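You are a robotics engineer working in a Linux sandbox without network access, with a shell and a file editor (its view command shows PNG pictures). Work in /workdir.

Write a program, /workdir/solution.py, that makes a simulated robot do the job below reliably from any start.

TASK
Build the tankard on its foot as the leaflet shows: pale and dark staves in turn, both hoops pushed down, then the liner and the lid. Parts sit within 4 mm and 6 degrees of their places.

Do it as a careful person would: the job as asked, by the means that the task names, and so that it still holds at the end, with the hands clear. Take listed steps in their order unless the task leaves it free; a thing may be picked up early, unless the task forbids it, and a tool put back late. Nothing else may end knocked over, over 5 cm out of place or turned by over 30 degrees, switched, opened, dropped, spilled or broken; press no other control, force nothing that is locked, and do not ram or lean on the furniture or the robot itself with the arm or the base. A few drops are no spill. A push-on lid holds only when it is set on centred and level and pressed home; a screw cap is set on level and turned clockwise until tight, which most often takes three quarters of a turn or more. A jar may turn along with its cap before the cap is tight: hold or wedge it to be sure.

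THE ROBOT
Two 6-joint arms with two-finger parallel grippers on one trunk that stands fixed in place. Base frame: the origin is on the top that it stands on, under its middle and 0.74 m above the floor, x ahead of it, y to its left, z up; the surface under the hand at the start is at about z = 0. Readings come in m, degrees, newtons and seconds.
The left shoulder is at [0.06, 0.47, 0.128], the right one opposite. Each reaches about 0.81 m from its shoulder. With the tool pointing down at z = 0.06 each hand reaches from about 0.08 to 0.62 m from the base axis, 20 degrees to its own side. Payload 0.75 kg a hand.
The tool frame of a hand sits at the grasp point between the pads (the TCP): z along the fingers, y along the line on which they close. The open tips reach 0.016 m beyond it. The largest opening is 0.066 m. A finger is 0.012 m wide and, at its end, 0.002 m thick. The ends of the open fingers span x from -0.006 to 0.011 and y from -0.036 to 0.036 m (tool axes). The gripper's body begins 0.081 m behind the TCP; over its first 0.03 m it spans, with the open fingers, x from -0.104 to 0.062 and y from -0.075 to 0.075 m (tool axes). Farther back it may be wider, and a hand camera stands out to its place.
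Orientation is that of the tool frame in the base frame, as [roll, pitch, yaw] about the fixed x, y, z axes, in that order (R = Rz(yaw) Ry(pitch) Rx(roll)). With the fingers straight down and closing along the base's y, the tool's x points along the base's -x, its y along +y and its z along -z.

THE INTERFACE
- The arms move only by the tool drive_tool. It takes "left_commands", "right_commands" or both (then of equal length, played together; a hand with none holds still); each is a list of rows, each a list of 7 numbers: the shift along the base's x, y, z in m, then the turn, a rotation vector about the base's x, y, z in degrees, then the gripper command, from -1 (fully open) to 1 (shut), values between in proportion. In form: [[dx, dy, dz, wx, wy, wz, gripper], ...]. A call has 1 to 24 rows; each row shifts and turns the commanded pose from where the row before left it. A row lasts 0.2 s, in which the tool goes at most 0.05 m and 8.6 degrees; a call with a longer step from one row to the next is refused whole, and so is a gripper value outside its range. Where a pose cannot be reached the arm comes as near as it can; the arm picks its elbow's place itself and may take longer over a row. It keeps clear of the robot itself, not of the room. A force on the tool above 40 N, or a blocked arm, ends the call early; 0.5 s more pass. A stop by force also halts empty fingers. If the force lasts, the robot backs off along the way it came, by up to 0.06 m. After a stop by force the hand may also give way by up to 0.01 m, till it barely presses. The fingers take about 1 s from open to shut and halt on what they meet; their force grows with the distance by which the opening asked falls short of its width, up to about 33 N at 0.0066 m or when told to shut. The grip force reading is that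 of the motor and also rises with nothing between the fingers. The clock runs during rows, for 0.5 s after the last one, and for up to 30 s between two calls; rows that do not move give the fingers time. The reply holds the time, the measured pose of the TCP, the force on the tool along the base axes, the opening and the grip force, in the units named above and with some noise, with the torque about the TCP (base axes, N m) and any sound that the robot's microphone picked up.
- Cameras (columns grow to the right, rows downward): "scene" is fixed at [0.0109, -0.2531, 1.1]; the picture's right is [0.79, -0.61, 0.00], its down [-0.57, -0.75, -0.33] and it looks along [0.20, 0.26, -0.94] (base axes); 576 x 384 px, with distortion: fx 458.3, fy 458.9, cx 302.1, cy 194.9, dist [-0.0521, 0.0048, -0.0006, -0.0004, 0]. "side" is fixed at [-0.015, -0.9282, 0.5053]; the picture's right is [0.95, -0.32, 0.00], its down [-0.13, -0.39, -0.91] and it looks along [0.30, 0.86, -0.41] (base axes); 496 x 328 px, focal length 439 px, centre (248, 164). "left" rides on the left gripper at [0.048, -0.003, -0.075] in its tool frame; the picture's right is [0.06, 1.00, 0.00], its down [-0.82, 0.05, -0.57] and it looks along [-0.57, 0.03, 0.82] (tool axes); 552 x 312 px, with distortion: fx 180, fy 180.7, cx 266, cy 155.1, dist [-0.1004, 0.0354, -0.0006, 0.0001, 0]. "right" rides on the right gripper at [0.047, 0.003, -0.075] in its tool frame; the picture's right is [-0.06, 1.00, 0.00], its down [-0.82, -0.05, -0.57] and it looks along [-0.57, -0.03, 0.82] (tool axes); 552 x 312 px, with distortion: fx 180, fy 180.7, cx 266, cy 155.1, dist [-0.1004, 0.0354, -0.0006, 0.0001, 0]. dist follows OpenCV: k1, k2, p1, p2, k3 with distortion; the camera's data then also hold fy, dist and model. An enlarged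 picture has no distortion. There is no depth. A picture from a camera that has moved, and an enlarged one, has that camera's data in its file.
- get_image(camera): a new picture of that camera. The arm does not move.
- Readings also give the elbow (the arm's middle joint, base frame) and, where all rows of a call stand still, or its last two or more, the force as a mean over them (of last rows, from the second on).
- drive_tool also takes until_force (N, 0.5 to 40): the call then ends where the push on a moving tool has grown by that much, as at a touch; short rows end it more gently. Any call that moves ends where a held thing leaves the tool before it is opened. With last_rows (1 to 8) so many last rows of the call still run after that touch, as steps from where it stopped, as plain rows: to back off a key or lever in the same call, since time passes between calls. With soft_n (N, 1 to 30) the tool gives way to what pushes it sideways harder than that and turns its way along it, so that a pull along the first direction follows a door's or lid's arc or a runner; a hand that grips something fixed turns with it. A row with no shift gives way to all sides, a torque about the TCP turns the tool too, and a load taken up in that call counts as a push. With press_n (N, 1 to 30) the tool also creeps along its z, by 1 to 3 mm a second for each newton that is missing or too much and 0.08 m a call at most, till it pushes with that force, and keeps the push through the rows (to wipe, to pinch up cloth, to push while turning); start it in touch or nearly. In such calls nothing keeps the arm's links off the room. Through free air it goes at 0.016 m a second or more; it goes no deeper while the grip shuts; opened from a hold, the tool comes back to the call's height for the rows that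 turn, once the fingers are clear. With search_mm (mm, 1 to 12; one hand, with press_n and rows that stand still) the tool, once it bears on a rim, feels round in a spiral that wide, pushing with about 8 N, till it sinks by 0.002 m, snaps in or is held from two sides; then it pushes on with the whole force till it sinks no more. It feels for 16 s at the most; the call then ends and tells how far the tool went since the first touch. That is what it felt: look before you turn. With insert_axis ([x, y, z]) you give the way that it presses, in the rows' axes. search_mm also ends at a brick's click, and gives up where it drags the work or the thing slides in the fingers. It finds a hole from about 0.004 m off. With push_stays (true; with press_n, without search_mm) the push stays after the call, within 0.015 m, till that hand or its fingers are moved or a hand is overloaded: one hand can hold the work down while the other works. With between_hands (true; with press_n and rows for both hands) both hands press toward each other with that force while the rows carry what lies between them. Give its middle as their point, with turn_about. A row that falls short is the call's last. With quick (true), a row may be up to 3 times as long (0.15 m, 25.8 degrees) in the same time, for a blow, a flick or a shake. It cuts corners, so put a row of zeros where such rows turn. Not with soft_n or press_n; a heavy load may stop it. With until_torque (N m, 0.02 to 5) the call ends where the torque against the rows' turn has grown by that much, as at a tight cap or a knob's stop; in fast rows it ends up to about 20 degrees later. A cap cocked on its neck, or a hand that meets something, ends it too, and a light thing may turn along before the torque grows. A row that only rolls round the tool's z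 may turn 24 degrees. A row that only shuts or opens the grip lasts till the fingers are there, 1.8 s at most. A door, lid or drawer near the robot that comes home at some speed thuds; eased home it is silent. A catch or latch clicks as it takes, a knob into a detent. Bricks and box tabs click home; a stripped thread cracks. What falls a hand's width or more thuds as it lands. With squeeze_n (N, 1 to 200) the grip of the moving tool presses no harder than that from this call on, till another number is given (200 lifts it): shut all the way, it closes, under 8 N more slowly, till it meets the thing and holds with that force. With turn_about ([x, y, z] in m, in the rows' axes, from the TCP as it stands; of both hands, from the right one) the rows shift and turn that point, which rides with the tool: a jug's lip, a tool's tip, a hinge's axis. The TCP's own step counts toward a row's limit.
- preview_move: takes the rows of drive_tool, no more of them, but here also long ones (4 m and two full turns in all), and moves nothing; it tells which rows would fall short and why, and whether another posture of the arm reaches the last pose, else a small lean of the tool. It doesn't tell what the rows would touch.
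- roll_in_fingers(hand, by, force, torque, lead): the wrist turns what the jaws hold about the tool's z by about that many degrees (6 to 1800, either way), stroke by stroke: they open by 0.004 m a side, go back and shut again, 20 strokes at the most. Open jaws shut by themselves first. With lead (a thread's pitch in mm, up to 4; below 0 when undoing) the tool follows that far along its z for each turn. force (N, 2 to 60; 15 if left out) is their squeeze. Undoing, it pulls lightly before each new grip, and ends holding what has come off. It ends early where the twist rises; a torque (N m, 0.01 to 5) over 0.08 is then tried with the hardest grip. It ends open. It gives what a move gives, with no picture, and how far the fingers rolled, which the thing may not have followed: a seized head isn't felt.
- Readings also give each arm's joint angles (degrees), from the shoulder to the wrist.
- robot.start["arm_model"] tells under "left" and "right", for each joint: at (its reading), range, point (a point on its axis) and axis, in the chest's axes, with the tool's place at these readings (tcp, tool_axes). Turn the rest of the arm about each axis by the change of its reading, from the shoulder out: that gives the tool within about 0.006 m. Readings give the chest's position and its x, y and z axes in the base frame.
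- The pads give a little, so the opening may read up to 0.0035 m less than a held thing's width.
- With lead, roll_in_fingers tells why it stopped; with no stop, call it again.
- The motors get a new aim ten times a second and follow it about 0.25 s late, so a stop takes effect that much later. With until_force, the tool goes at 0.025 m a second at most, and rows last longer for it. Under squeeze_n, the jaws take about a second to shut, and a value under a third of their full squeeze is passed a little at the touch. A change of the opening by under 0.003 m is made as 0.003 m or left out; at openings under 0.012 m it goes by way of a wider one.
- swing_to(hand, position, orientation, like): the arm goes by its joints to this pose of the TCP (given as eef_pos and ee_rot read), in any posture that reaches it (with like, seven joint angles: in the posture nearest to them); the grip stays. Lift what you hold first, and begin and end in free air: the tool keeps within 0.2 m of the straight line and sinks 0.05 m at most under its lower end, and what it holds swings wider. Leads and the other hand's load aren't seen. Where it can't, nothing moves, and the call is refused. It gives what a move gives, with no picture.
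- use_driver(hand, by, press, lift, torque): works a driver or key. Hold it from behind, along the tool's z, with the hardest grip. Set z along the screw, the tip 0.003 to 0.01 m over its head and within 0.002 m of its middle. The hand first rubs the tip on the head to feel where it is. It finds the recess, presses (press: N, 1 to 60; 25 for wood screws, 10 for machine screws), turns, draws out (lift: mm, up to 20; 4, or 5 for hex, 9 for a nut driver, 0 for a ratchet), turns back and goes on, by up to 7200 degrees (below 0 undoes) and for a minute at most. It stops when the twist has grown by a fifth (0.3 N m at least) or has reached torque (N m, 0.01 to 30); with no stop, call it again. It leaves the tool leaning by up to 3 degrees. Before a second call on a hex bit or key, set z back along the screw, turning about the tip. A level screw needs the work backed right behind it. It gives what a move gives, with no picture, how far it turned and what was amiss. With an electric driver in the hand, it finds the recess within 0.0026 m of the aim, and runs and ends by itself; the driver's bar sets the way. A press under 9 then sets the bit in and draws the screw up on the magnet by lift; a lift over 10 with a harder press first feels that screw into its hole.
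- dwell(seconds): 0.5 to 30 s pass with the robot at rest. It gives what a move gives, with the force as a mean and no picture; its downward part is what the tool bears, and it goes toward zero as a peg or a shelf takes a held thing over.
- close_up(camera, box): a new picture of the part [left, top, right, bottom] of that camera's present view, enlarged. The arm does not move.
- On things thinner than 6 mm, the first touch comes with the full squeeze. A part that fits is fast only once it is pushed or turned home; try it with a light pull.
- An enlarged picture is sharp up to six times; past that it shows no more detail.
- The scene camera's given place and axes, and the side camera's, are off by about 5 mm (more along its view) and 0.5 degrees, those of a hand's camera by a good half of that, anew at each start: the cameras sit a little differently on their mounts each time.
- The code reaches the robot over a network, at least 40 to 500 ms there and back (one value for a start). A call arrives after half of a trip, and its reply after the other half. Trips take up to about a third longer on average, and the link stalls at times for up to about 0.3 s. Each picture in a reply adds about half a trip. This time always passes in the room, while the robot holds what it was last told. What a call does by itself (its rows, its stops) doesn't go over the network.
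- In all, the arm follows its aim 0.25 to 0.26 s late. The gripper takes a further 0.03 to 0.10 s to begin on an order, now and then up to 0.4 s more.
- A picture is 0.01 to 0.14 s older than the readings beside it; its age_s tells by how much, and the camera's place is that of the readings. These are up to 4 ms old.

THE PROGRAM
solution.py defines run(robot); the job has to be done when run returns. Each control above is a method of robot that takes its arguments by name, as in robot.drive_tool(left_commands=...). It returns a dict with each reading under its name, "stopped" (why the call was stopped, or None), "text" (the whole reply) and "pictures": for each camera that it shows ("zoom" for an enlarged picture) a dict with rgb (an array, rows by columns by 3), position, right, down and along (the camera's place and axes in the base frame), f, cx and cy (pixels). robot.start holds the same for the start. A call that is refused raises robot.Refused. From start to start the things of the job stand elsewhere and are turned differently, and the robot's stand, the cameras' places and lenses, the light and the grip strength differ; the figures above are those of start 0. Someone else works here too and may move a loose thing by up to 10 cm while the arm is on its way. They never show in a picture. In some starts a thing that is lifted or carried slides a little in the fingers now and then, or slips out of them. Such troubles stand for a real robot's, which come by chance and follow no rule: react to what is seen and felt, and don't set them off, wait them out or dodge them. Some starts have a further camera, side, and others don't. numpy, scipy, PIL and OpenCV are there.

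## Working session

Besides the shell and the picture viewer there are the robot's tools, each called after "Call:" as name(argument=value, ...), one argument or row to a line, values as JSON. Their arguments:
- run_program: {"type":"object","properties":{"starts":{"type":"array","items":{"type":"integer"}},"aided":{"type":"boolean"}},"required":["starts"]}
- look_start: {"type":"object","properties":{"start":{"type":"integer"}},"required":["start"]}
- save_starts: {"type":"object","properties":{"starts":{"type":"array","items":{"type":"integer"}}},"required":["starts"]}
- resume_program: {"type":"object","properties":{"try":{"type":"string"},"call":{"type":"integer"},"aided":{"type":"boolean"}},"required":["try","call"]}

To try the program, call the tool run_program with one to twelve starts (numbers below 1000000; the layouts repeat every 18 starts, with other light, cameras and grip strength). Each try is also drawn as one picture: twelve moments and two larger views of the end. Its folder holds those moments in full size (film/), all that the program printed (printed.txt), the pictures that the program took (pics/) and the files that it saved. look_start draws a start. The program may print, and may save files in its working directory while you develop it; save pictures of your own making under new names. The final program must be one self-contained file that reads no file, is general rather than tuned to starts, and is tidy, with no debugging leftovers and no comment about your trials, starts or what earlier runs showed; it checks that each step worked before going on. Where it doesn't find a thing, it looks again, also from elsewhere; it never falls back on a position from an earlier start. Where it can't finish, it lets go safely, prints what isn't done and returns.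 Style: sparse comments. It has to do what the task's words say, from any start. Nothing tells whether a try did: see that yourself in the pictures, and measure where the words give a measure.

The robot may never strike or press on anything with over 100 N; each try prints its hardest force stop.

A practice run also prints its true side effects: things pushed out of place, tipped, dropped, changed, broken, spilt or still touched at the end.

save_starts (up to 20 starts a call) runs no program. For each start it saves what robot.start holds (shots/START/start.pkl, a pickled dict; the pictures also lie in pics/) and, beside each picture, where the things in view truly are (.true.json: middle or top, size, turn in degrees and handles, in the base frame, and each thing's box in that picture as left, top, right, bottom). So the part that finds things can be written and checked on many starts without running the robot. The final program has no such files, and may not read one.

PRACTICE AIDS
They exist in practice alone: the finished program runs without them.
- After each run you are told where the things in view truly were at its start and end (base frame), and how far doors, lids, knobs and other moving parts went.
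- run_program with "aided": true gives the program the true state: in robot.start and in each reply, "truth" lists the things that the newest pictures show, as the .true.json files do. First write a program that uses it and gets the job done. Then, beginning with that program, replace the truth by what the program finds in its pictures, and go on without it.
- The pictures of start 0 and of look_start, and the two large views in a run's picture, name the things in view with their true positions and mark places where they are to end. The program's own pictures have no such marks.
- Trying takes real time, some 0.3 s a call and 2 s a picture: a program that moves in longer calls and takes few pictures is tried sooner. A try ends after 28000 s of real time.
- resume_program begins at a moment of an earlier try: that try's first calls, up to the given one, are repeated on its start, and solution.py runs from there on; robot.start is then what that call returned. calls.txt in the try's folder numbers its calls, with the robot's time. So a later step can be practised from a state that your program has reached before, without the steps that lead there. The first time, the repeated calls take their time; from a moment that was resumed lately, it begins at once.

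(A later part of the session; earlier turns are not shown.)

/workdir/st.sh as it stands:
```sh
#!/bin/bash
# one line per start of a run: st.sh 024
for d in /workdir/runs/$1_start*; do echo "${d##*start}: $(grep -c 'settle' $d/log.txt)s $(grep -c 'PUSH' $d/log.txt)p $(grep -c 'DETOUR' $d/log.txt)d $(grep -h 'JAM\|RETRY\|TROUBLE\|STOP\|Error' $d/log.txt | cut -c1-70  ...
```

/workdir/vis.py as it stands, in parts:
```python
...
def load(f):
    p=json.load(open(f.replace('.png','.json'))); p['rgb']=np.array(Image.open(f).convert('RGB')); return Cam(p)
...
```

Call:
run_program(
  starts=[89,82,93,94,95,96,97,98,100,103,104,107],
  aided=true,
)

```text
start 89: the program ran to its end; ended at 879 s after 642 calls; force stops 0; side effects: none; picture: runs/043_start89/film.png
truly, at the start (base frame, m): pale stave middle [0.213, 0.105, 0.067], turned -180.0 degrees; pale stave middle [0.258, 0.105, 0.067], turned -180.0 degrees; pale stave middle [0.303, 0.105, 0.067], turned -180.0 degrees; pale stave middle [0.348, 0.105, 0.067], turned -180.0 degrees; pale stave middle [0.393, 0.105, 0.067], turned -180.0 degrees; pale stave middle [0.438, 0.105, 0.067], turned -180.0 degrees; dark stave middle [0.212, -0.185, 0.067], turned 0.0 degrees; dark stave middle [0.257, -0.185, 0.067], turned 0.0 degrees; dark stave middle [0.302, -0.185, 0.067], turned 0.0 degrees; dark stave middle [0.347, -0.185, 0.067], turned 0.0 degrees; dark stave middle [0.392, -0.185, 0.067], turned 0.0 degrees; dark stave middle [0.437, -0.185, 0.067], turned 0.0 degrees; plain hoop middle [0.25, 0.23, 0.008], turned -85.0 degrees; handle hoop middle [0.265, -0.302, 0.041], turned -180.0 degrees; steel liner middle [0.427, 0.189, 0.064], turned -174.0 degrees; tankard lid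 middle [0.438, -0.322, 0.022], turned -121.0 degrees
truly, at the end (base frame, m): pale stave middle [0.299, -0.005, 0.071], turned -150.0 degrees; pale stave middle [0.279, -0.041, 0.071], turned -90.0 degrees; pale stave middle [0.3, -0.076, 0.071], turned -30.0 degrees; pale stave middle [0.341, -0.075, 0.071], turned 31.0 degrees; pale stave middle [0.36, -0.04, 0.071], turned 91.0 degrees; pale stave middle [0.34, -0.004, 0.071], turned 151.0 degrees; dark stave middle [0.284, -0.02, 0.071], turned -120.0 degrees; dark stave middle [0.285, -0.061, 0.071], turned -59.0 degrees; dark stave middle [0.321, -0.081, 0.071], turned 1.0 degrees; dark stave middle [0.355, -0.06, 0.071], turned 61.0 degrees; dark stave middle [0.319, 0.001, 0.071], turned -179.0 degrees; dark stave middle [0.355, -0.019, 0.071], turned 121.0 degrees; plain hoop middle [0.319, -0.039, 0.052], turned 140.0 degrees; handle hoop middle [0.319, -0.06, 0.083], turned -91.0 degrees; steel liner middle [0.32, -0.041, 0.088], turned 174.0 degrees; tankard lid middle [0.32, -0.04, 0.165], turned -91.0 degrees
done

start 82: the program ran to its end; ended at 1154 s after 686 calls; force stops 0; side effects: none; picture: runs/043_start82/film.png
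truly, at the start (base frame, m): pale stave middle [0.263, 0.105, 0.067], turned -180.0 degrees; pale stave middle [0.308, 0.105, 0.067], turned -180.0 degrees; pale stave middle [0.353, 0.105, 0.067], turned -180.0 degrees; pale stave middle [0.398, 0.105, 0.067], turned -180.0 degrees; pale stave middle [0.443, 0.105, 0.067], turned -180.0 degrees; pale stave middle [0.488, 0.105, 0.067], turned -180.0 degrees; dark stave middle [0.262, -0.185, 0.067], turned 0.0 degrees; dark stave middle [0.307, -0.185, 0.067], turned 0.0 degrees; dark stave middle [0.352, -0.185, 0.067], turned 0.0 degrees; dark stave middle [0.397, -0.185, 0.067], turned 0.0 degrees; dark stave middle [0.442, -0.185, 0.067], turned 0.0 degrees; dark stave middle [0.487, -0.185, 0.067], turned 0.0 degrees; plain hoop middle [0.38, 0.216, 0.008], turned 117.0 degrees; handle hoop middle [0.315, -0.302, 0.041], turned -180.0 degrees; steel liner middle [0.18, 0.028, 0.064], turned 44.0 degrees; tankard lid middle [0.535, -0.321, 0.022], turned 122.0 degrees
truly, at the end (base frame, m): pale stave middle [0.35, -0.005, 0.071], turned -150.0 degrees; pale stave middle [0.329, -0.042, 0.071], turned -89.0 degrees; pale stave middle [0.351, -0.077, 0.071], turned -28.0 degrees; pale stave middle [0.392, -0.076, 0.071], turned 31.0 degrees; pale stave middle [0.411, -0.04, 0.071], turned 90.0 degrees; pale stave middle [0.391, -0.005, 0.071], turned 150.0 degrees; dark stave middle [0.334, -0.021, 0.071], turned -120.0 degrees; dark stave middle [0.335, -0.063, 0.071], turned -59.0 degrees; dark stave middle [0.371, -0.082, 0.071], turned 1.0 degrees; dark stave middle [0.406, -0.061, 0.071], turned 60.0 degrees; dark stave middle [0.371, 0.001, 0.071], turned -178.0 degrees; dark stave middle [0.406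, -0.02, 0.071], turned 120.0 degrees; plain hoop middle [0.371, -0.041, 0.052], turned -16.0 degrees; handle hoop middle [0.371, -0.061, 0.086], turned -89.0 degrees; steel liner middle [0.371, -0.041, 0.088], turned 76.0 degrees; tankard lid middle [0.371, -0.04, 0.165], turned 135.0 degrees
done

start 93: the program ran to its end; ended at 1179 s after 663 calls; force stops 0; side effects: none; picture: runs/043_start93/film.png
truly, at the start (base frame, m): pale stave middle [0.263, 0.155, 0.067], turned -180.0 degrees; pale stave middle [0.308, 0.155, 0.067], turned -180.0 degrees; pale stave middle [0.353, 0.155, 0.067], turned -180.0 degrees; pale stave middle [0.398, 0.155, 0.067], turned -180.0 degrees; pale stave middle [0.443, 0.155, 0.067], turned -180.0 degrees; pale stave middle [0.488, 0.155, 0.067], turned -180.0 degrees; dark stave middle [0.262, -0.135, 0.067], turned 0.0 degrees; dark stave middle [0.307, -0.135, 0.067], turned 0.0 degrees; dark stave middle [0.352, -0.135, 0.067], turned 0.0 degrees; dark stave middle [0.397, -0.135, 0.067], turned 0.0 degrees; dark stave middle [0.442, -0.135, 0.067], turned 0.0 degrees; dark stave middle [0.487, -0.135, 0.067], turned 0.0 degrees; plain hoop middle [0.154, 0.056, 0.008], turned -82.0 degrees; handle hoop middle [0.136, -0.19, 0.016], turned -96.0 degrees; steel liner middle [0.464, 0.265, 0.064], turned -108.0 degrees; tankard lid middle [0.551, -0.29, 0.022], turned 86.0 degrees
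truly, at the end (base frame, m): pale stave middle [0.35, 0.045, 0.071], turned -150.0 degrees; pale stave middle [0.329, 0.01, 0.07], turned -90.0 degrees; pale stave middle [0.35, -0.025, 0.071], turned -30.0 degrees; pale stave middle [0.391, -0.025, 0.071], turned 31.0 degrees; pale stave middle [0.411, 0.01, 0.071], turned 90.0 degrees; pale stave middle [0.391, 0.046, 0.071], turned 151.0 degrees; dark stave middle [0.335, 0.03, 0.071], turned -120.0 degrees; dark stave middle [0.335, -0.01, 0.071], turned -60.0 degrees; dark stave middle [0.371, -0.031, 0.07], turned 0.0 degrees; dark stave middle [0.406, -0.01, 0.071], turned 61.0 degrees; dark stave middle [0.37, 0.051, 0.071], turned -179.0 degrees; dark stave middle [0.406, 0.031, 0.071], turned 121.0 degrees; plain hoop middle [0.371, 0.011, 0.052], turned 142.0 degrees; handle hoop middle [0.37, -0.01, 0.083], turned -91.0 degrees; steel liner middle [0.37, 0.009, 0.088], turned -161.0 degrees; tankard lid middle [0.371, 0.01, 0.165], turned 116.0 degrees
done

start 94: the program ran to its end; ended at 975 s after 688 calls; force stops 0; side effects: none; picture: runs/043_start94/film.png
truly, at the start (base frame, m): pale stave middle [0.213, 0.105, 0.067], turned -180.0 degrees; pale stave middle [0.258, 0.105, 0.067], turned -180.0 degrees; pale stave middle [0.303, 0.105, 0.067], turned -180.0 degrees; pale stave middle [0.348, 0.105, 0.067], turned -180.0 degrees; pale stave middle [0.393, 0.105, 0.067], turned -180.0 degrees; pale stave middle [0.438, 0.105, 0.067], turned -180.0 degrees; dark stave middle [0.212, -0.185, 0.067], turned 0.0 degrees; dark stave middle [0.257, -0.185, 0.067], turned 0.0 degrees; dark stave middle [0.302, -0.185, 0.067], turned 0.0 degrees; dark stave middle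 [0.347, -0.185, 0.067], turned 0.0 degrees; dark stave middle [0.392, -0.185, 0.067], turned 0.0 degrees; dark stave middle [0.437, -0.185, 0.067], turned 0.0 degrees; plain hoop middle [0.208, 0.264, 0.008], turned 51.0 degrees; handle hoop middle [0.009, -0.293, 0.016], turned 36.0 degrees; steel liner middle [0.515, 0.275, 0.064], turned -138.0 degrees; tankard lid middle [0.417, -0.34, 0.022], turned -140.0 degrees
truly, at the end (base frame, m): pale stave middle [0.299, -0.005, 0.071], turned -149.0 degrees; pale stave middle [0.279, -0.042, 0.071], turned -89.0 degrees; pale stave middle [0.301, -0.076, 0.071], turned -29.0 degrees; pale stave middle [0.341, -0.075, 0.071], turned 32.0 degrees; pale stave middle [0.361, -0.04, 0.071], turned 91.0 degrees; pale stave middle [0.34, -0.005, 0.071], turned 151.0 degrees; dark stave middle [0.284, -0.021, 0.071], turned -119.0 degrees; dark stave middle [0.285, -0.062, 0.071], turned -59.0 degrees; dark stave middle [0.321, -0.081, 0.071], turned 1.0 degrees; dark stave middle [0.356, -0.06, 0.071], turned 61.0 degrees; dark stave middle [0.319, 0.0, 0.071], turned -179.0 degrees; dark stave middle [0.355, -0.02, 0.071], turned 122.0 degrees; plain hoop middle [0.319, -0.04, 0.052], turned -70.0 degrees; handle hoop middle [0.32, -0.061, 0.083], turned -91.0 degrees; steel liner middle [0.32, -0.041, 0.088], turned 174.0 degrees; tankard lid middle [0.319, -0.041, 0.165], turned -94.0 degrees
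done

start 95: the program ran to its end; ended at 990 s after 662 calls; force stops 0; side effects: none; picture: runs/043_start95/film.png
truly, at the start (base frame, m): pale stave middle [0.262, 0.155, 0.067], turned -180.0 degrees; pale stave middle [0.307, 0.155, 0.067], turned -180.0 degrees; pale stave middle [0.352, 0.155, 0.067], turned -180.0 degrees; pale stave middle [0.397, 0.155, 0.067], turned -180.0 degrees; pale stave middle [0.442, 0.155, 0.067], turned -180.0 degrees; pale stave middle [0.487, 0.155, 0.067], turned -180.0 degrees; dark stave middle [0.263, -0.134, 0.067], turned 0.0 degrees; dark stave middle [0.308, -0.134, 0.067], turned 0.0 degrees; dark stave middle [0.353, -0.134, 0.067], turned 0.0 degrees; dark stave middle [0.398, -0.134, 0.067], turned 0.0 degrees; dark stave middle [0.443, -0.134, 0.067], turned 0.0 degrees; dark stave middle [0.488, -0.134, 0.067], turned 0.0 degrees; plain hoop middle [0.163, 0.057, 0.008], turned -83.0 degrees; handle hoop middle [0.085, -0.165, 0.016], turned -53.0 degrees; steel liner middle [0.089, 0.19, 0.064], turned -109.0 degrees; tankard lid middle [0.435, -0.274, 0.022], turned -46.0 degrees
truly, at the end (base frame, m): pale stave middle [0.35, 0.045, 0.071], turned -150.0 degrees; pale stave middle [0.33, 0.009, 0.071], turned -90.0 degrees; pale stave middle [0.35, -0.026, 0.071], turned -30.0 degrees; pale stave middle [0.391, -0.026, 0.071], turned 30.0 degrees; pale stave middle [0.411, 0.01, 0.071], turned 89.0 degrees; pale stave middle [0.391, 0.045, 0.071], turned 151.0 degrees; dark stave middle [0.335, 0.03, 0.071], turned -120.0 degrees; dark stave middle [0.335, -0.011, 0.071], turned -60.0 degrees; dark stave middle [0.371, -0.031, 0.071], turned 0.0 degrees; dark stave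 middle [0.406, -0.011, 0.071], turned 60.0 degrees; dark stave middle [0.37, 0.05, 0.071], turned -180.0 degrees; dark stave middle [0.406, 0.03, 0.071], turned 121.0 degrees; plain hoop middle [0.37, 0.01, 0.052], turned 130.0 degrees; handle hoop middle [0.37, -0.011, 0.082], turned -91.0 degrees; steel liner middle [0.371, 0.009, 0.088], turned -72.0 degrees; tankard lid middle [0.37, 0.008, 0.165], turned -60.0 degrees
done

start 96: the program ran to its end; ended at 941 s after 664 calls; force stops 0; side effects: none; picture: runs/043_start96/film.png
truly, at the start (base frame, m): pale stave middle [0.212, 0.155, 0.067], turned -180.0 degrees; pale stave middle [0.257, 0.155, 0.067], turned -180.0 degrees; pale stave middle [0.302, 0.155, 0.067], turned -180.0 degrees; pale stave middle [0.347, 0.155, 0.067], turned -180.0 degrees; pale stave middle [0.392, 0.155, 0.067], turned -180.0 degrees; pale stave middle [0.437, 0.155, 0.067], turned -180.0 degrees; dark stave middle [0.213, -0.134, 0.067], turned 0.0 degrees; dark stave middle [0.258, -0.134, 0.067], turned 0.0 degrees; dark stave middle [0.303, -0.134, 0.067], turned 0.0 degrees; dark stave middle [0.348, -0.134, 0.067], turned 0.0 degrees; dark stave middle [0.393, -0.134, 0.067], turned 0.0 degrees; dark stave middle [0.438, -0.134, 0.067], turned 0.0 degrees; plain hoop middle [0.329, 0.261, 0.008], turned -112.0 degrees; handle hoop middle [0.317, -0.391, 0.016], turned 89.0 degrees; steel liner middle [0.095, 0.22, 0.064], turned -64.0 degrees; tankard lid middle [0.099, -0.138, 0.022], turned -152.0 degrees
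truly, at the end (base frame, m): pale stave middle [0.298, 0.045, 0.071], turned -150.0 degrees; pale stave middle [0.279, 0.008, 0.071], turned -89.0 degrees; pale stave middle [0.3, -0.026, 0.071], turned -29.0 degrees; pale stave middle [0.341, -0.025, 0.071], turned 31.0 degrees; pale stave middle [0.361, 0.01, 0.071], turned 91.0 degrees; pale stave middle [0.34, 0.045, 0.071], turned 151.0 degrees; dark stave middle [0.284, 0.029, 0.071], turned -119.0 degrees; dark stave middle [0.285, -0.012, 0.071], turned -59.0 degrees; dark stave middle [0.321, -0.031, 0.071], turned 1.0 degrees; dark stave middle [0.355, -0.01, 0.071], turned 61.0 degrees; dark stave middle [0.319, 0.05, 0.071], turned -180.0 degrees; plain hoop middle [0.32, 0.011, 0.052], turned 170.0 degrees; handle hoop middle [0.319, -0.011, 0.083], turned -92.0 degrees; steel liner middle [0.32, 0.009, 0.088], turned -48.0 degrees; tankard lid middle [0.32, 0.01, 0.165], turned 164.0 degrees; star knob middle [0.225, 0.42, 0.014], turned 90.0 degrees
done

start 97: the program ran to its end; ended at 1015 s after 723 calls; force stops 0; side effects: none; picture: runs/043_start97/film.png
truly, at the start (base frame, m): pale stave middle [0.262, 0.155, 0.067], turned -180.0 degrees; pale stave middle [0.307, 0.155, 0.067], turned -180.0 degrees; pale stave middle [0.352, 0.155, 0.067], turned -180.0 degrees; pale stave middle [0.397, 0.155, 0.067], turned -180.0 degrees; pale stave middle [0.442, 0.155, 0.067], turned -180.0 degrees; pale stave middle [0.487, 0.155, 0.067], turned -180.0 degrees; dark stave middle [0.263, -0.134, 0.067], turned 0.0 degrees; dark stave middle [0.308, -0.134, 0.067], turned 0.0 degrees; dark stave middle [0.353, -0.134, 0.067], turned 0.0 degrees; dark stave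 middle [0.398, -0.134, 0.067], turned 0.0 degrees; dark stave middle [0.443, -0.134, 0.067], turned 0.0 degrees; dark stave middle [0.488, -0.134, 0.067], turned 0.0 degrees; plain hoop middle [0.329, 0.294, 0.008], turned 133.0 degrees; handle hoop middle [0.114, -0.183, 0.016], turned 22.0 degrees; steel liner middle [0.555, 0.306, 0.064], turned -49.0 degrees; tankard lid middle [0.501, -0.351, 0.022], turned 162.0 degrees
truly, at the end (base frame, m): pale stave middle [0.35, 0.045, 0.071], turned -149.0 degrees; pale stave middle [0.33, 0.009, 0.071], turned -90.0 degrees; pale stave middle [0.351, -0.026, 0.071], turned -29.0 degrees; pale stave middle [0.392, -0.025, 0.071], turned 31.0 degrees; pale stave middle [0.411, 0.01, 0.071], turned 91.0 degrees; pale stave middle [0.391, 0.046, 0.071], turned 152.0 degrees; dark stave middle [0.335, 0.03, 0.071], turned -120.0 degrees; dark stave middle [0.336, -0.011, 0.071], turned -59.0 degrees; dark stave middle [0.372, -0.031, 0.071], turned 1.0 degrees; dark stave middle [0.407, -0.01, 0.071], turned 61.0 degrees; dark stave middle [0.37, 0.051, 0.071], turned -178.0 degrees; dark stave middle [0.406, 0.031, 0.071], turned 120.0 degrees; plain hoop middle [0.371, 0.01, 0.052], turned 17.0 degrees; handle hoop middle [0.371, -0.011, 0.083], turned -90.0 degrees; steel liner middle [0.371, 0.01, 0.088], turned -93.0 degrees; tankard lid middle [0.37, 0.01, 0.165], turned -153.0 degrees
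done

start 98: the program ran to its end; ended at 999 s after 693 calls; force stops 0; side effects: none; picture: runs/043_start98/film.png
truly, at the start (base frame, m): pale stave middle [0.263, 0.155, 0.067], turned -180.0 degrees; pale stave middle [0.308, 0.155, 0.067], turned -180.0 degrees; pale stave middle [0.353, 0.155, 0.067], turned -180.0 degrees; pale stave middle [0.398, 0.155, 0.067], turned -180.0 degrees; pale stave middle [0.443, 0.155, 0.067], turned -180.0 degrees; pale stave middle [0.488, 0.155, 0.067], turned -180.0 degrees; dark stave middle [0.262, -0.135, 0.067], turned 0.0 degrees; dark stave middle [0.307, -0.135, 0.067], turned 0.0 degrees; dark stave middle [0.352, -0.135, 0.067], turned 0.0 degrees; dark stave middle [0.397, -0.135, 0.067], turned 0.0 degrees; dark stave middle [0.442, -0.135, 0.067], turned 0.0 degrees; dark stave middle [0.487, -0.135, 0.067], turned 0.0 degrees; plain hoop middle [0.341, 0.265, 0.008], turned -67.0 degrees; handle hoop middle [0.315, -0.252, 0.041], turned -180.0 degrees; steel liner middle [0.536, 0.325, 0.064], turned 128.0 degrees; tankard lid middle [0.481, -0.279, 0.022], turned -97.0 degrees
truly, at the end (base frame, m): pale stave middle [0.349, 0.045, 0.071], turned -150.0 degrees; pale stave middle [0.329, 0.009, 0.071], turned -90.0 degrees; pale stave middle [0.35, -0.026, 0.071], turned -30.0 degrees; pale stave middle [0.39, -0.026, 0.071], turned 30.0 degrees; pale stave middle [0.411, 0.009, 0.071], turned 90.0 degrees; pale stave middle [0.39, 0.045, 0.071], turned 150.0 degrees; dark stave middle [0.334, 0.03, 0.071], turned -120.0 degrees; dark stave middle [0.335, -0.011, 0.071], turned -60.0 degrees; dark stave middle [0.37, -0.032, 0.071], turned 0.0 degrees; dark stave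 middle [0.405, -0.011, 0.071], turned 60.0 degrees; dark stave middle [0.37, 0.05, 0.071], turned 180.0 degrees; dark stave middle [0.405, 0.03, 0.071], turned 121.0 degrees; plain hoop middle [0.37, 0.01, 0.052], turned -144.0 degrees; handle hoop middle [0.37, -0.011, 0.083], turned -90.0 degrees; steel liner middle [0.37, 0.009, 0.088], turned 105.0 degrees; tankard lid middle [0.369, 0.009, 0.165], turned -67.0 degrees
done

start 100: the program ran to its end; ended at 996 s after 686 calls; force stops 0; side effects: none; picture: runs/043_start100/film.png
truly, at the start (base frame, m): pale stave middle [0.263, 0.105, 0.067], turned -180.0 degrees; pale stave middle [0.308, 0.105, 0.067], turned -180.0 degrees; pale stave middle [0.353, 0.105, 0.067], turned -180.0 degrees; pale stave middle [0.398, 0.105, 0.067], turned -180.0 degrees; pale stave middle [0.443, 0.105, 0.067], turned -180.0 degrees; pale stave middle [0.488, 0.105, 0.067], turned -180.0 degrees; dark stave middle [0.262, -0.185, 0.067], turned 0.0 degrees; dark stave middle [0.307, -0.185, 0.067], turned 0.0 degrees; dark stave middle [0.352, -0.185, 0.067], turned 0.0 degrees; dark stave middle [0.397, -0.185, 0.067], turned 0.0 degrees; dark stave middle [0.442, -0.185, 0.067], turned 0.0 degrees; dark stave middle [0.487, -0.185, 0.067], turned 0.0 degrees; plain hoop middle [0.38, 0.216, 0.008], turned 117.0 degrees; handle hoop middle [0.315, -0.302, 0.041], turned -180.0 degrees; steel liner middle [0.18, 0.028, 0.064], turned 44.0 degrees; tankard lid middle [0.535, -0.321, 0.022], turned 122.0 degrees
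truly, at the end (base frame, m): pale stave middle [0.349, -0.006, 0.071], turned -150.0 degrees; pale stave middle [0.329, -0.042, 0.071], turned -90.0 degrees; pale stave middle [0.35, -0.077, 0.071], turned -29.0 degrees; pale stave middle [0.391, -0.076, 0.071], turned 31.0 degrees; pale stave middle [0.411, -0.041, 0.071], turned 91.0 degrees; pale stave middle [0.391, -0.005, 0.071], turned 151.0 degrees; dark stave middle [0.334, -0.021, 0.071], turned -120.0 degrees; dark stave middle [0.335, -0.062, 0.071], turned -59.0 degrees; dark stave middle [0.371, -0.082, 0.071], turned 1.0 degrees; dark stave middle [0.406, -0.061, 0.071], turned 61.0 degrees; dark stave middle [0.37, 0.0, 0.071], turned -179.0 degrees; dark stave middle [0.406, -0.02, 0.071], turned 121.0 degrees; plain hoop middle [0.371, -0.04, 0.052], turned -3.0 degrees; handle hoop middle [0.37, -0.061, 0.083], turned -91.0 degrees; steel liner middle [0.37, -0.042, 0.088], turned 76.0 degrees; tankard lid middle [0.37, -0.041, 0.165], turned 136.0 degrees
done

start 103: the program ran to its end; ended at 896 s after 623 calls; force stops 0; side effects: none; picture: runs/043_start103/film.png
truly, at the start (base frame, m): pale stave middle [0.163, 0.155, 0.067], turned -180.0 degrees; pale stave middle [0.208, 0.155, 0.067], turned -180.0 degrees; pale stave middle [0.253, 0.155, 0.067], turned -180.0 degrees; pale stave middle [0.298, 0.155, 0.067], turned -180.0 degrees; pale stave middle [0.343, 0.155, 0.067], turned -180.0 degrees; pale stave middle [0.388, 0.155, 0.067], turned -180.0 degrees; dark stave middle [0.162, -0.135, 0.067], turned 0.0 degrees; dark stave middle [0.207, -0.135, 0.067], turned 0.0 degrees; dark stave middle [0.252, -0.135, 0.067], turned 0.0 degrees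; dark stave middle [0.297, -0.135, 0.067], turned 0.0 degrees; dark stave middle [0.342, -0.135, 0.067], turned 0.0 degrees; dark stave middle [0.387, -0.135, 0.067], turned 0.0 degrees; plain hoop middle [0.16, 0.298, 0.008], turned -144.0 degrees; handle hoop middle [0.367, -0.352, 0.036], turned -170.0 degrees; steel liner middle [0.335, 0.309, 0.064], turned -59.0 degrees; tankard lid middle [0.389, -0.257, 0.022], turned 164.0 degrees
truly, at the end (base frame, m): pale stave middle [0.25, 0.045, 0.071], turned -151.0 degrees; pale stave middle [0.23, 0.01, 0.071], turned -90.0 degrees; pale stave middle [0.25, -0.026, 0.071], turned -31.0 degrees; pale stave middle [0.291, -0.026, 0.071], turned 30.0 degrees; pale stave middle [0.311, 0.009, 0.071], turned 90.0 degrees; pale stave middle [0.291, 0.045, 0.071], turned 150.0 degrees; dark stave middle [0.235, 0.03, 0.071], turned -121.0 degrees; dark stave middle [0.235, -0.011, 0.071], turned -60.0 degrees; dark stave middle [0.27, -0.031, 0.07], turned 0.0 degrees; dark stave middle [0.305, -0.011, 0.071], turned 60.0 degrees; dark stave middle [0.271, 0.05, 0.071], turned 180.0 degrees; dark stave middle [0.306, 0.03, 0.071], turned 120.0 degrees; plain hoop middle [0.271, 0.009, 0.052], turned -173.0 degrees; handle hoop middle [0.27, -0.011, 0.083], turned -91.0 degrees; steel liner middle [0.27, 0.009, 0.088], turned -89.0 degrees; tankard lid middle [0.271, 0.009, 0.165], turned -165.0 degrees
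done

start 104: the program ran to its end; ended at 1016 s after 704 calls; force stops 0; side effects: none; picture: runs/043_start104/film.png
truly, at the start (base frame, m): pale stave middle [0.263, 0.105, 0.067], turned -180.0 degrees; pale stave middle [0.308, 0.105, 0.067], turned -180.0 degrees; pale stave middle [0.353, 0.105, 0.067], turned -180.0 degrees; pale stave middle [0.398, 0.105, 0.067], turned -180.0 degrees; pale stave middle [0.443, 0.105, 0.067], turned -180.0 degrees; pale stave middle [0.488, 0.105, 0.067], turned -180.0 degrees; dark stave middle [0.262, -0.185, 0.067], turned 0.0 degrees; dark stave middle [0.307, -0.185, 0.067], turned 0.0 degrees; dark stave middle [0.352, -0.185, 0.067], turned 0.0 degrees; dark stave middle [0.397, -0.185, 0.067], turned 0.0 degrees; dark stave middle [0.442, -0.185, 0.067], turned 0.0 degrees; dark stave middle [0.487, -0.185, 0.067], turned 0.0 degrees; plain hoop middle [0.177, 0.205, 0.008], turned 145.0 degrees; handle hoop middle [0.315, -0.302, 0.041], turned -180.0 degrees; steel liner middle [0.379, 0.204, 0.064], turned 126.0 degrees; tankard lid middle [0.459, -0.358, 0.022], turned 55.0 degrees
truly, at the end (base frame, m): pale stave middle [0.351, -0.005, 0.071], turned -151.0 degrees; pale stave middle [0.35, -0.075, 0.071], turned -32.0 degrees; pale stave middle [0.39, -0.077, 0.071], turned 28.0 degrees; pale stave middle [0.33, -0.04, 0.071], turned -92.0 degrees; pale stave middle [0.411, -0.042, 0.071], turned 88.0 degrees; pale stave middle [0.392, -0.006, 0.071], turned 150.0 degrees; dark stave middle [0.336, -0.019, 0.071], turned -122.0 degrees; dark stave middle [0.335, -0.061, 0.071], turned -62.0 degrees; dark stave middle [0.37, -0.081, 0.071], turned -2.0 degrees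; dark stave middle [0.405, -0.062, 0.071], turned 58.0 degrees; dark stave middle [0.372, 0.0, 0.071], turned 179.0 degrees; dark stave middle [0.407, -0.021, 0.071], turned 118.0 degrees; plain hoop middle [0.37, -0.041, 0.052], turned 114.0 degrees; handle hoop middle [0.37, -0.061, 0.084], turned -90.0 degrees; steel liner middle [0.371, -0.041, 0.088], turned 109.0 degrees; tankard lid middle [0.371, -0.041, 0.165], turned 85.0 degrees
done

start 107: the program ran to its end; ended at 947 s after 653 calls; force stops 0; side effects: none; picture: runs/043_start107/film.png
truly, at the start (base frame, m): pale stave middle [0.213, 0.105, 0.067], turned -180.0 degrees; pale stave middle [0.258, 0.105, 0.067], turned -180.0 degrees; pale stave middle [0.303, 0.105, 0.067], turned -180.0 degrees; pale stave middle [0.348, 0.105, 0.067], turned -180.0 degrees; pale stave middle [0.393, 0.105, 0.067], turned -180.0 degrees; pale stave middle [0.438, 0.105, 0.067], turned -180.0 degrees; dark stave middle [0.212, -0.185, 0.067], turned 0.0 degrees; dark stave middle [0.257, -0.185, 0.067], turned 0.0 degrees; dark stave middle [0.302, -0.185, 0.067], turned 0.0 degrees; dark stave middle [0.347, -0.185, 0.067], turned 0.0 degrees; dark stave middle [0.392, -0.185, 0.067], turned 0.0 degrees; dark stave middle [0.437, -0.185, 0.067], turned 0.0 degrees; plain hoop middle [0.25, 0.23, 0.008], turned -85.0 degrees; handle hoop middle [0.265, -0.302, 0.041], turned -180.0 degrees; steel liner middle [0.427, 0.189, 0.064], turned -174.0 degrees; tankard lid middle [0.438, -0.322, 0.022], turned -121.0 degrees
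truly, at the end (base frame, m): pale stave middle [0.299, -0.005, 0.071], turned -150.0 degrees; pale stave middle [0.279, -0.041, 0.071], turned -90.0 degrees; pale stave middle [0.3, -0.076, 0.071], turned -30.0 degrees; pale stave middle [0.341, -0.075, 0.071], turned 31.0 degrees; pale stave middle [0.361, -0.04, 0.071], turned 91.0 degrees; pale stave middle [0.34, -0.005, 0.071], turned 151.0 degrees; dark stave middle [0.285, -0.02, 0.071], turned -119.0 degrees; dark stave middle [0.285, -0.061, 0.071], turned -60.0 degrees; dark stave middle [0.321, -0.081, 0.071], turned 1.0 degrees; dark stave middle [0.356, -0.06, 0.071], turned 59.0 degrees; dark stave middle [0.32, 0.001, 0.071], turned 180.0 degrees; dark stave middle [0.355, -0.02, 0.071], turned 121.0 degrees; plain hoop middle [0.321, -0.04, 0.052], turned -177.0 degrees; handle hoop middle [0.32, -0.061, 0.083], turned -91.0 degrees; steel liner middle [0.32, -0.041, 0.088], turned 175.0 degrees; tankard lid middle [0.32, -0.04, 0.165], turned -91.0 degrees
done
```

```bash
cd /workdir; ./st.sh 038; grep -H SHORT runs/038*/log.txt | cut -c6-200 | head -20
```

```text
*: s p d  grep: /workdir/runs/038_start*/log.txt: No such file or directory
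grep: /workdir/runs/038_start*/log.txt: No such file or directory
grep: /workdir/runs/038_start*/log.txt: No such file or directory
grep: /workdir/runs/038_start*/log.txt: No such file or directory
grep: /workdir/runs/038_start*/log.txt: No such file or directory
grep: runs/038*/log.txt: No such file or directory
```

```bash
cd /workdir; rm -rf src_043; cp -r src src_043; ./st.sh 043; grep -H SHORT runs/043*/log.txt | cut -c6-200 | head -20; grep -h "INSPECT handle" runs/043_start82/log.txt runs/043_start95/log.txt; grep -h "TRUTH handle" runs/043_start82/log.txt runs/043_start95/log.txt | cut -c1-200
```

```text
100: 96s 2p 1d   end 12 71 tilt 1 | plain [ 1. 0. 52.] 1 | handle [ 0. -21. 83.] 5 -91 | steel [ 0. -2. 88.] 0 | tankard [ 0. -1. 165.] 0
103: 84s 2p 2d   end 12 71 tilt 1 | plain [ 1. -1. 52.] 1 | handle [ 0. -21. 83.] 3 -91 | steel [ 0. -1. 88.] 0 | tankard [ 1. -1. 165.] 0
104: 112s 2p 1d [323] JAM;[323] RETRY 120 a stave sticks in the foot;  end 12 71 tilt 1 | plain [ 0. -1. 52.] 0 | handle [ 0. -21. 84.] 5 -90 | steel [ 1. -1. 88.] 0 | tankard [ 1. -1. 165.] 0
107: 90s 2p 0d   end 12 71 tilt 1 | plain [ 1. 0. 52.] 1 | handle [ 0. -21. 83.] 4 -91 | steel [ 0. -1. 88.] 0 | tankard [ 0. 0. 165.] 0
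82: 106s 2p 1d   end 12 71 tilt 0 | plain [ 1. -1. 52.] 1 | handle [ 1. -21. 86.] 2 -89 | steel [ 1. -1. 88.] 0 | tankard [ 1. 0. 165.] 0
89: 94s 2p 0d   end 12 71 tilt 1 | plain [-1. 1. 52.] 1 | handle [ -1. -20. 83.] 5 -91 | steel [ 0. -1. 88.] 0 | tankard [ 0. 0. 165.] 0
93: 89s 2p 1d   end 12 71 tilt 1 | plain [ 1. 1. 52.] 1 | handle [ 0. -20. 83.] 5 -91 | steel [ 0. -1. 88.] 0 | tankard [ 1. 0. 165.] 0
94: 118s 2p 0d   end 12 71 tilt 1 | plain [-1. 0. 52.] 1 | handle [ 0. -21. 83.] 4 -91 | steel [ 0. -1. 88.] 0 | tankard [ -1. -1. 165.] 0
95: 79s 2p 0d   end 12 71 tilt 1 | plain [ 0. 0. 52.] 1 | handle [ 0. -21. 82.] 4 -91 | steel [ 1. -1. 88.] 0 | tankard [ 0. -2. 165.] 0
96: 91s 2p 2d   end 11 71 tilt 1 | plain [ 0. 1. 52.] 1 | handle [ -1. -21. 83.] 4 -92 | steel [ 0. -1. 88.] 0 | tankard [ 0. 0. 165.] 0
97: 115s 2p 2d   end 12 71 tilt 2 | plain [ 1. 0. 52.] 1 | handle [ 1. -21. 83.] 5 -90 | steel [ 1. 0. 88.] 0 | tankard [ 0. 0. 165.] 0
98: 108s 2p 1d   end 12 71 tilt 1 | plain [ 0. 0. 52.] 1 | handle [ 0. -21. 83.] 4 -90 | steel [ 0. -1. 88.] 0 | tankard [ -1. -1. 165.] 0
043_start104/log.txt:[354] SHORT right row 1 (row 1: the arm can't take that pose from this posture; short by 0.0 m and 3.0 degrees)
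[535] INSPECT handle hoop 0.74 [ 1.48 -2.04  2.19] [ 2.66 -0.88 -0.33]
[556] INSPECT handle hoop 0.80 [ 0.8  -0.66  1.56] [ 1.97 -0.44  0.35]
[616] INSPECT handle hoop 0.79 [ 0.16 -1.2   1.92] [ 2.11 -0.53  0.99]
[675] INSPECT handle hoop 0.74 [ 0.18 -1.07  1.89] [ 2.16 -0.56  0.9 ]
[501] INSPECT handle hoop 0.80 [ 0.71 -2.51  0.24] [ 3.51  1.26 -0.14]
[522] INSPECT handle hoop 0.79 [ 1.56 -5.04 -0.76] [ 4.01 -0.17 -0.5 ]
[593] INSPECT handle hoop 0.80 [ 0.59 -2.32 -0.92] [ 4.33 -0.19 -0.5 ]
[651] INSPECT handle hoop 0.81 [ 0.1  -3.03 -0.65] [ 4.32 -0.41 -0.71]
[536] TRUTH handle hoop 12 staves [ 0.67 -1.08 71.  ] zmax 71.00 tilt 1 | plain [ 1. -1. 52.] 0 | handle [  2. -21.  86.] 3 -90.00
[557] TRUTH handle hoop 12 staves [ 0.67 -0.92 70.92] zmax 71.00 tilt 0 | plain [ 1. -1. 52.] 1 | handle [  1. -20.  86.] 2 -90.00
[617] TRUTH handle hoop 12 staves [ 0.58 -0.92 71.  ] zmax 71.00 tilt 0 | plain [ 1. -1. 52.] 1 | handle [  1. -21.  86.] 2 -89.00 | steel [ 0. -2. 88.] 0
[676] TRUTH handle hoop 12 staves [ 0.58 -0.92 71.  ] zmax 71.00 tilt 0 | plain [ 1. -1. 52.] 1 | handle [  1. -21.  86.] 2 -89.00 | steel [ 1. -1. 88.] 0 | tankard [  1.   0. 165.] 0
[502] TRUTH handle hoop 12 staves [ 0.33 -0.58 71.  ] zmax 71.00 tilt 1 | plain [-1.  0. 52.] 1 | handle [  0. -21.  84.] 4 -90.00
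[523] TRUTH handle hoop 12 staves [ 1.   -2.42 71.  ] zmax 71.00 tilt 3 | plain [ 0. -1. 52.] 1 | handle [  1. -24.  83.] 4 -91.00
[594] TRUTH handle hoop 12 staves [ 0.75 -0.5  70.92] zmax 71.00 tilt 1 | plain [ 0.  0. 52.] 1 | handle [  1. -21.  82.] 4 -91.00 | steel [ 1. -1. 88.] 0
[652] TRUTH handle hoop 12 staves [ 0.5 -0.5 71. ] zmax 71.00 tilt 1 | plain [ 0.  0. 52.] 1 | handle [  0. -21.  82.] 4 -91.00 | steel [ 1. -1. 88.] 0 | tankard [  0.  -2. 165.] 0
```

View /workdir/runs/043_start96/film.png

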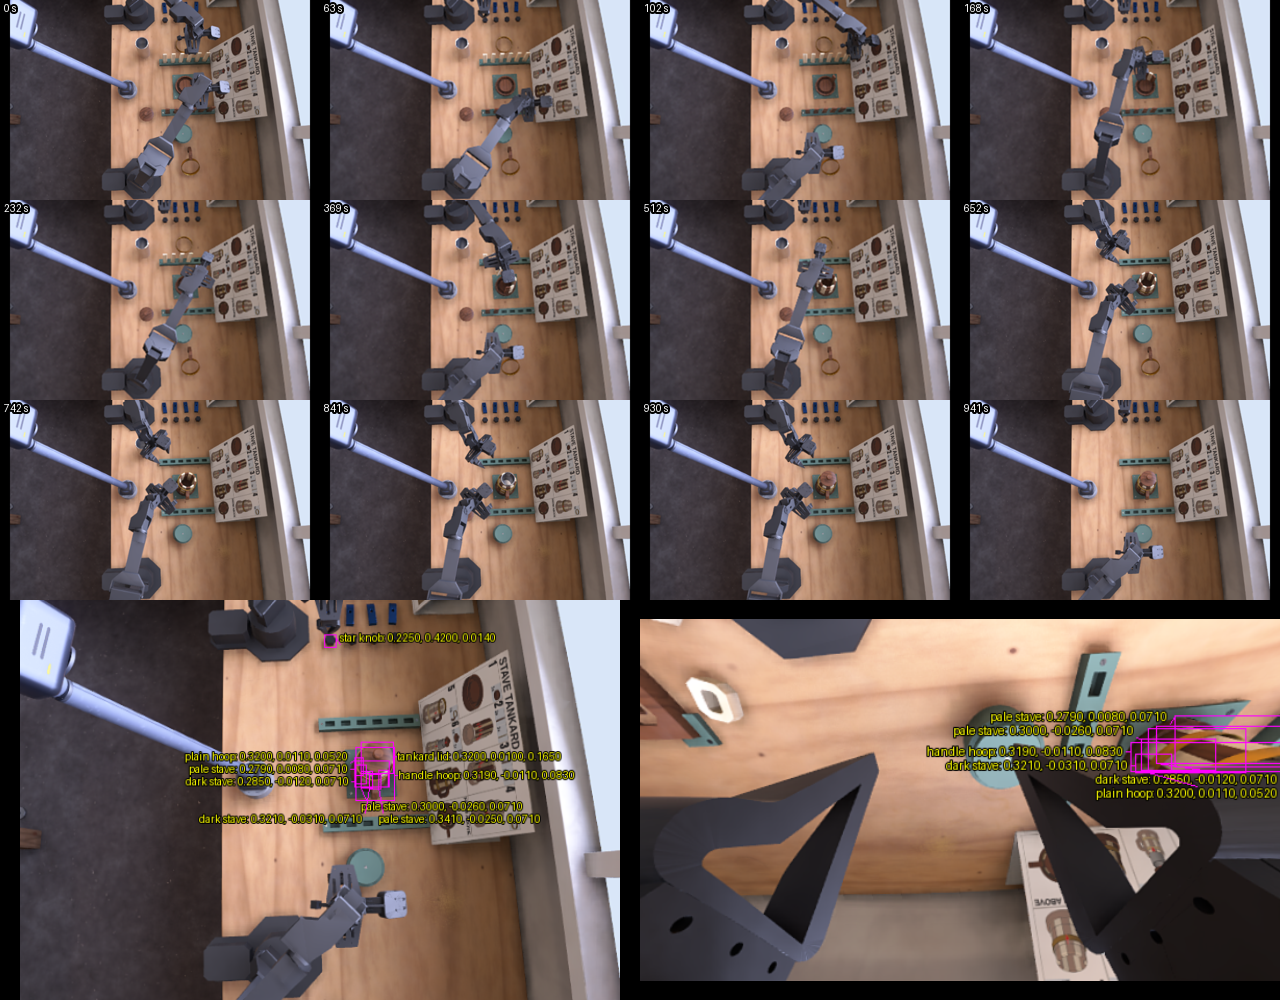

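```bash
cd /workdir; python3 -c "
import json
d=json.load(open('shots/0/pics/000_scene.true.json')); print(d.keys())
for k,v in d.items():
    if k!='things': print(k,str(v)[:1500])
for t in d['things']:
    if 'stave' not in t['name']: print(t)
"; cat src/c_parts.py src/c_shapes.py
```

```text
dict_keys(['time_s', 'things'])
time_s 0.0
{'name': 'plain hoop', 'centre': [0.119, 0.286, 0.008], 'size': [0.099, 0.099, 0.016], 'yaw': 166.0, 'tilt': 0, 'foot_top_z': [0.0, 0.016], 'box': [186, 136, 225, 173]}
{'name': 'handle hoop', 'centre': [0.339, -0.383, 0.016], 'size': [0.137, 0.095, 0.07], 'yaw': -160.0, 'tilt': 28, 'foot_top_z': [-0.047, 0.079], 'box': [438, 281, 475, 337]}
{'name': 'steel liner', 'centre': [0.329, 0.244, 0.064], 'size': [0.068, 0.067, 0.127], 'yaw': 71.0, 'tilt': 0, 'foot_top_z': [0.0, 0.127], 'box': [265, 87, 293, 134]}
{'name': 'tankard lid', 'centre': [0.498, -0.362, 0.022], 'size': [0.078, 0.078, 0.043], 'yaw': -164.0, 'tilt': 0, 'foot_top_z': [0.0, 0.043], 'box': [471, 247, 504, 281]}


# --------------------------------------------------------------- the parts

SLOT_RADIUS, GROOVE_FLOOR, RACK_STAVE = 0.0348, 0.008, (0.138, 0.004)
STAVE_LENGTH, STAVE_HALF, TOP_TAPER = 0.125, 0.0092, 0.0006
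# A stave's frame lies under the middle of its flat inner face, with x outward.
# Its three sections: thickness, from, to.
STAVE_SECTIONS = ((0.013, 0.002, 0.036), (0.011, 0.036, 0.096), (0.009, 0.096, 0.119))


def stave_point(thickness, angle, z):
    return polar(SLOT_RADIUS + thickness, angle, z) - [SLOT_RADIUS, 0, 0]


STAVE_CORE = np.array([stave_point(t, a, z) for a in (-0.25, 0.25) for t, z in
                       ((0.0015, 0), (0.012, 0), (0.0085, 0.118), (0.006, 0.1247), (0.002, 0.1247))])


def rack_place(side, k):
    return pose([RACK_X + (k - 2.5) * 0.045, side * RACK_STAVE[0], RACK_STAVE[1]], rz(side * np.pi / 2))


def slot_place(angle):
    return pose(polar(SLOT_RADIUS, rad(angle), GROOVE_FLOOR), rz(rad(angle)))


def stave_edges(eye):
    half, top, out = rad(15), STAVE_LENGTH, []
    sight = eye[:2] + [SLOT_RADIUS, 0]
    facing = np.arctan2(sight[1], sight[0])
    for s in (1, -1):
        def across(inner, outer, z, n):
            return line(stave_point(inner, s * half, z), stave_point(outer, s * half, z), n)

        def upright(thickness, angle, low, high):
            return line(stave_point(thickness, angle, low + 0.002), stave_point(thickness, angle, high - 0.001),
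                        int((high - low) / 0.004))

        side = np.sin(s * facing - half) > 0
        if side or eye[0] < 0:
            out.append(upright(0.0012, s * half, 0.002, 0.119))
        for thickness, low, high in STAVE_SECTIONS:
            graze = np.arccos(min(1, (SLOT_RADIUS + thickness) / norm(sight)))
            if side or abs(wrap(s * half - facing)) < graze:
                out.append(upright(thickness, s * half, low, high))
            elif abs(wrap(facing + s * graze)) < half:
                out.append(upright(thickness, facing + s * graze, low, high))
        if side:
            out += [across(0.0025, 0.012, 0.002, 12), across(0.0116, 0.0124, 0.036, 4), across(0.0095, 0.01, 0.096, 4)]
        out.append(across(0.0025, 0.0058, top, 8) - [0, s * TOP_TAPER, 0, 0, 0, 0, 0])
    rim = [stave_point(0.0064, a, top) for a in np.linspace(-0.22, 0.22, 5)]
    out += [line(a, b, 2) for a, b in zip(rim, rim[1:])] + [line([0.0006, -0.008, top], [0.0006, 0.008, top], 8)]
    return np.vstack(out)


class Profile:
    """A counterclockwise outline in mm in the x-z plane, turned about z or, given a half width, drawn out along y."""
    CELL, LOW = 0.0005, np.array([-0.1, -0.1])

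    def __init__(self, outline, kind, half=None):
        self.corners, self.kind, self.half = np.array(outline) / 1000, kind, half
        self.sides = np.roll(self.corners, -1, 0) - self.corners
        self.normals = unit(self.sides[:, ::-1] * [1, -1])
        self.raster = np.zeros((500, 500), np.uint8)
        cv2.fillPoly(self.raster, [np.round((self.corners - self.LOW) / self.CELL).astype(np.int32)], 1)
        self.raster = cv2.erode(self.raster, np.ones((3, 3), np.uint8))
        rows = []
        for (x, z), (dx, dz), before, after in zip(self.corners, self.sides, np.roll(self.normals, 1, 0), self.normals):
            convex = before[0] * after[1] > before[1] * after[0]
            before, after = np.insert(before, 1, 0), np.insert(after, 1, 0)
            if half:
                n = int(np.hypot(dx, dz) / 0.002)
                rows += [np.r_[e, after, 0, s, 0] for s in (1, -1)
                         for e in line([x, s * half, z], [x + dx, s * half, z + dz], n, kind)]
                rows += [np.r_[e, before, after] for e in line([x, -half, z], [x, half, z], 6 * convex, kind)]
            elif convex and x > 0:
                turns = [rz(a) for a in np.linspace(0, 2 * np.pi, int(x / 0.0005), endpoint=False)]
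                rows += [np.r_[R @ [x, 0, z], R[:, 1], kind, R @ before, R @ after] for R in turns]
        self.rows = np.array(rows)

    def holds(self, P):
        x = P[..., 0] if self.half else np.hypot(P[..., 0], P[..., 1])
        i, j = (np.round((v + 0.1) / self.CELL).astype(int).clip(0, 499) for v in (P[..., 2], x))
        return (self.raster[i, j] > 0) & (np.abs(P[..., 1]) < (self.half or 1) - self.CELL)

    def outline(self, eye):
        """The edges at which the surface turns away from the eye, with the body to their left."""
        first, second, sight = self.rows[:, 7:10], self.rows[:, 10:], eye - self.rows[:, :3]
        turning = (first * sight).sum(1) * (second * sight).sum(1) < 0
        edges, outward = [self.rows[turning, :7]], [(first + second)[turning]]
        for (r, z), (dr, dz) in zip(self.corners, self.sides):
            graze = (r + dr / dz * (eye[2] - z)) / norm(eye[:2]) if dz > 0.003 and not self.half else 1
            for a in np.arctan2(eye[1], eye[0]) + np.array([1, -1]) * np.arccos(graze) if abs(graze) < 1 else ():
                edges.append(line(polar(r, a, z), polar(r + dr, a, z + dz), int(dz / 0.003), self.kind))
                outward.append(np.tile(polar(dz, a, -dr), (len(edges[-1]), 1)))
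        edges = np.vstack(edges)
        edges[:, 3:6] *= np.sign((np.cross(edges[:, 3:6], eye - edges[:, :3]) * np.vstack(outward)).sum(1))[:, None]
        return edges


class Shape:
    def __init__(self, *profiles, creases=np.zeros((0, 7))):
        self.profiles, self.creases = profiles, creases
        points = np.vstack([p.rows[:, :3] for p in profiles])
        self.points = points[np.unique(np.round(points / 0.012), axis=0, return_index=True)[1]]
        self.middle, self.top = (points.min(0) + points.max(0)) / 2, UP * points[:, 2].max()
        self.size = norm(points - self.middle, axis=1).max()

    def hides(self, P, eye):
        way = unit(eye - P)
        nearest = ((self.middle - P) * way).sum(1, keepdims=True)
        near = norm(P + nearest * way - self.middle, axis=1) < self.size
        reach = (nearest[near] + np.arange(-self.size, self.size, 0.002)).clip(0.003)
        out = np.zeros(len(P), bool)
        out[near] = np.any([p.holds(P[near, None] + way[near, None] * reach[..., None]).any(1) for p in self.profiles], 0)
        return out

    def solid(self, T):
        return lambda P, eye: self.hides(apply(inv(T), P), apply(inv(T), eye))

    def edges(self, eye):
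        edges = np.vstack([p.outline(eye) for p in self.profiles] + [self.creases])
        return edges[~self.hides(edges[:, :3], eye)]


def band(inner, outer):
    return Profile([(inner, 0.2), (inner + 0.4, -0.2), (outer - 0.4, -0.2), (outer, 0.2), (outer, 15.8), (outer - 0.4, 16.2),
                    (inner + 0.4, 16.2), (inner, 15.8)], ANY)


PLAIN = Shape(band(47.2, 49.3))
HANDLED = Shape(band(45.2, 47.3),
                Profile([(47, 3.1), (70.7, 3.1), (76.2, -2.4), (76.2, -36.2), (70.6, -41.8), (53.4, -41.8), (53.4, -53.7),
                         (76.2, -53.7), (89, -40.9), (89, 3.5), (78, 14.5), (47, 14.5)], ANY, 0.0077))
LINER = Shape(Profile([(0, 0), (31, 0), (34, 8), (34, 126), (33, 127), (32, 127), (31, 126), (31, 4), (0, 4)], ANY),
              creases=circle(0.031, 0.1262, 60))
LID = Shape(Profile([(0, 0), (27, 0), (29.5, 8), (39, 8), (39, 14), (8.6, 14), (8.6, 25), (12, 28), (12, 40), (9, 43), (0, 43)], ANY))
STAVE = SimpleNamespace(edges=stave_edges, solid=lambda T: solid(T, STAVE_CORE),
                        points=between(STAVE_CORE, [(0, 4), (1, 2), (5, 9), (6, 7)], 8))
```

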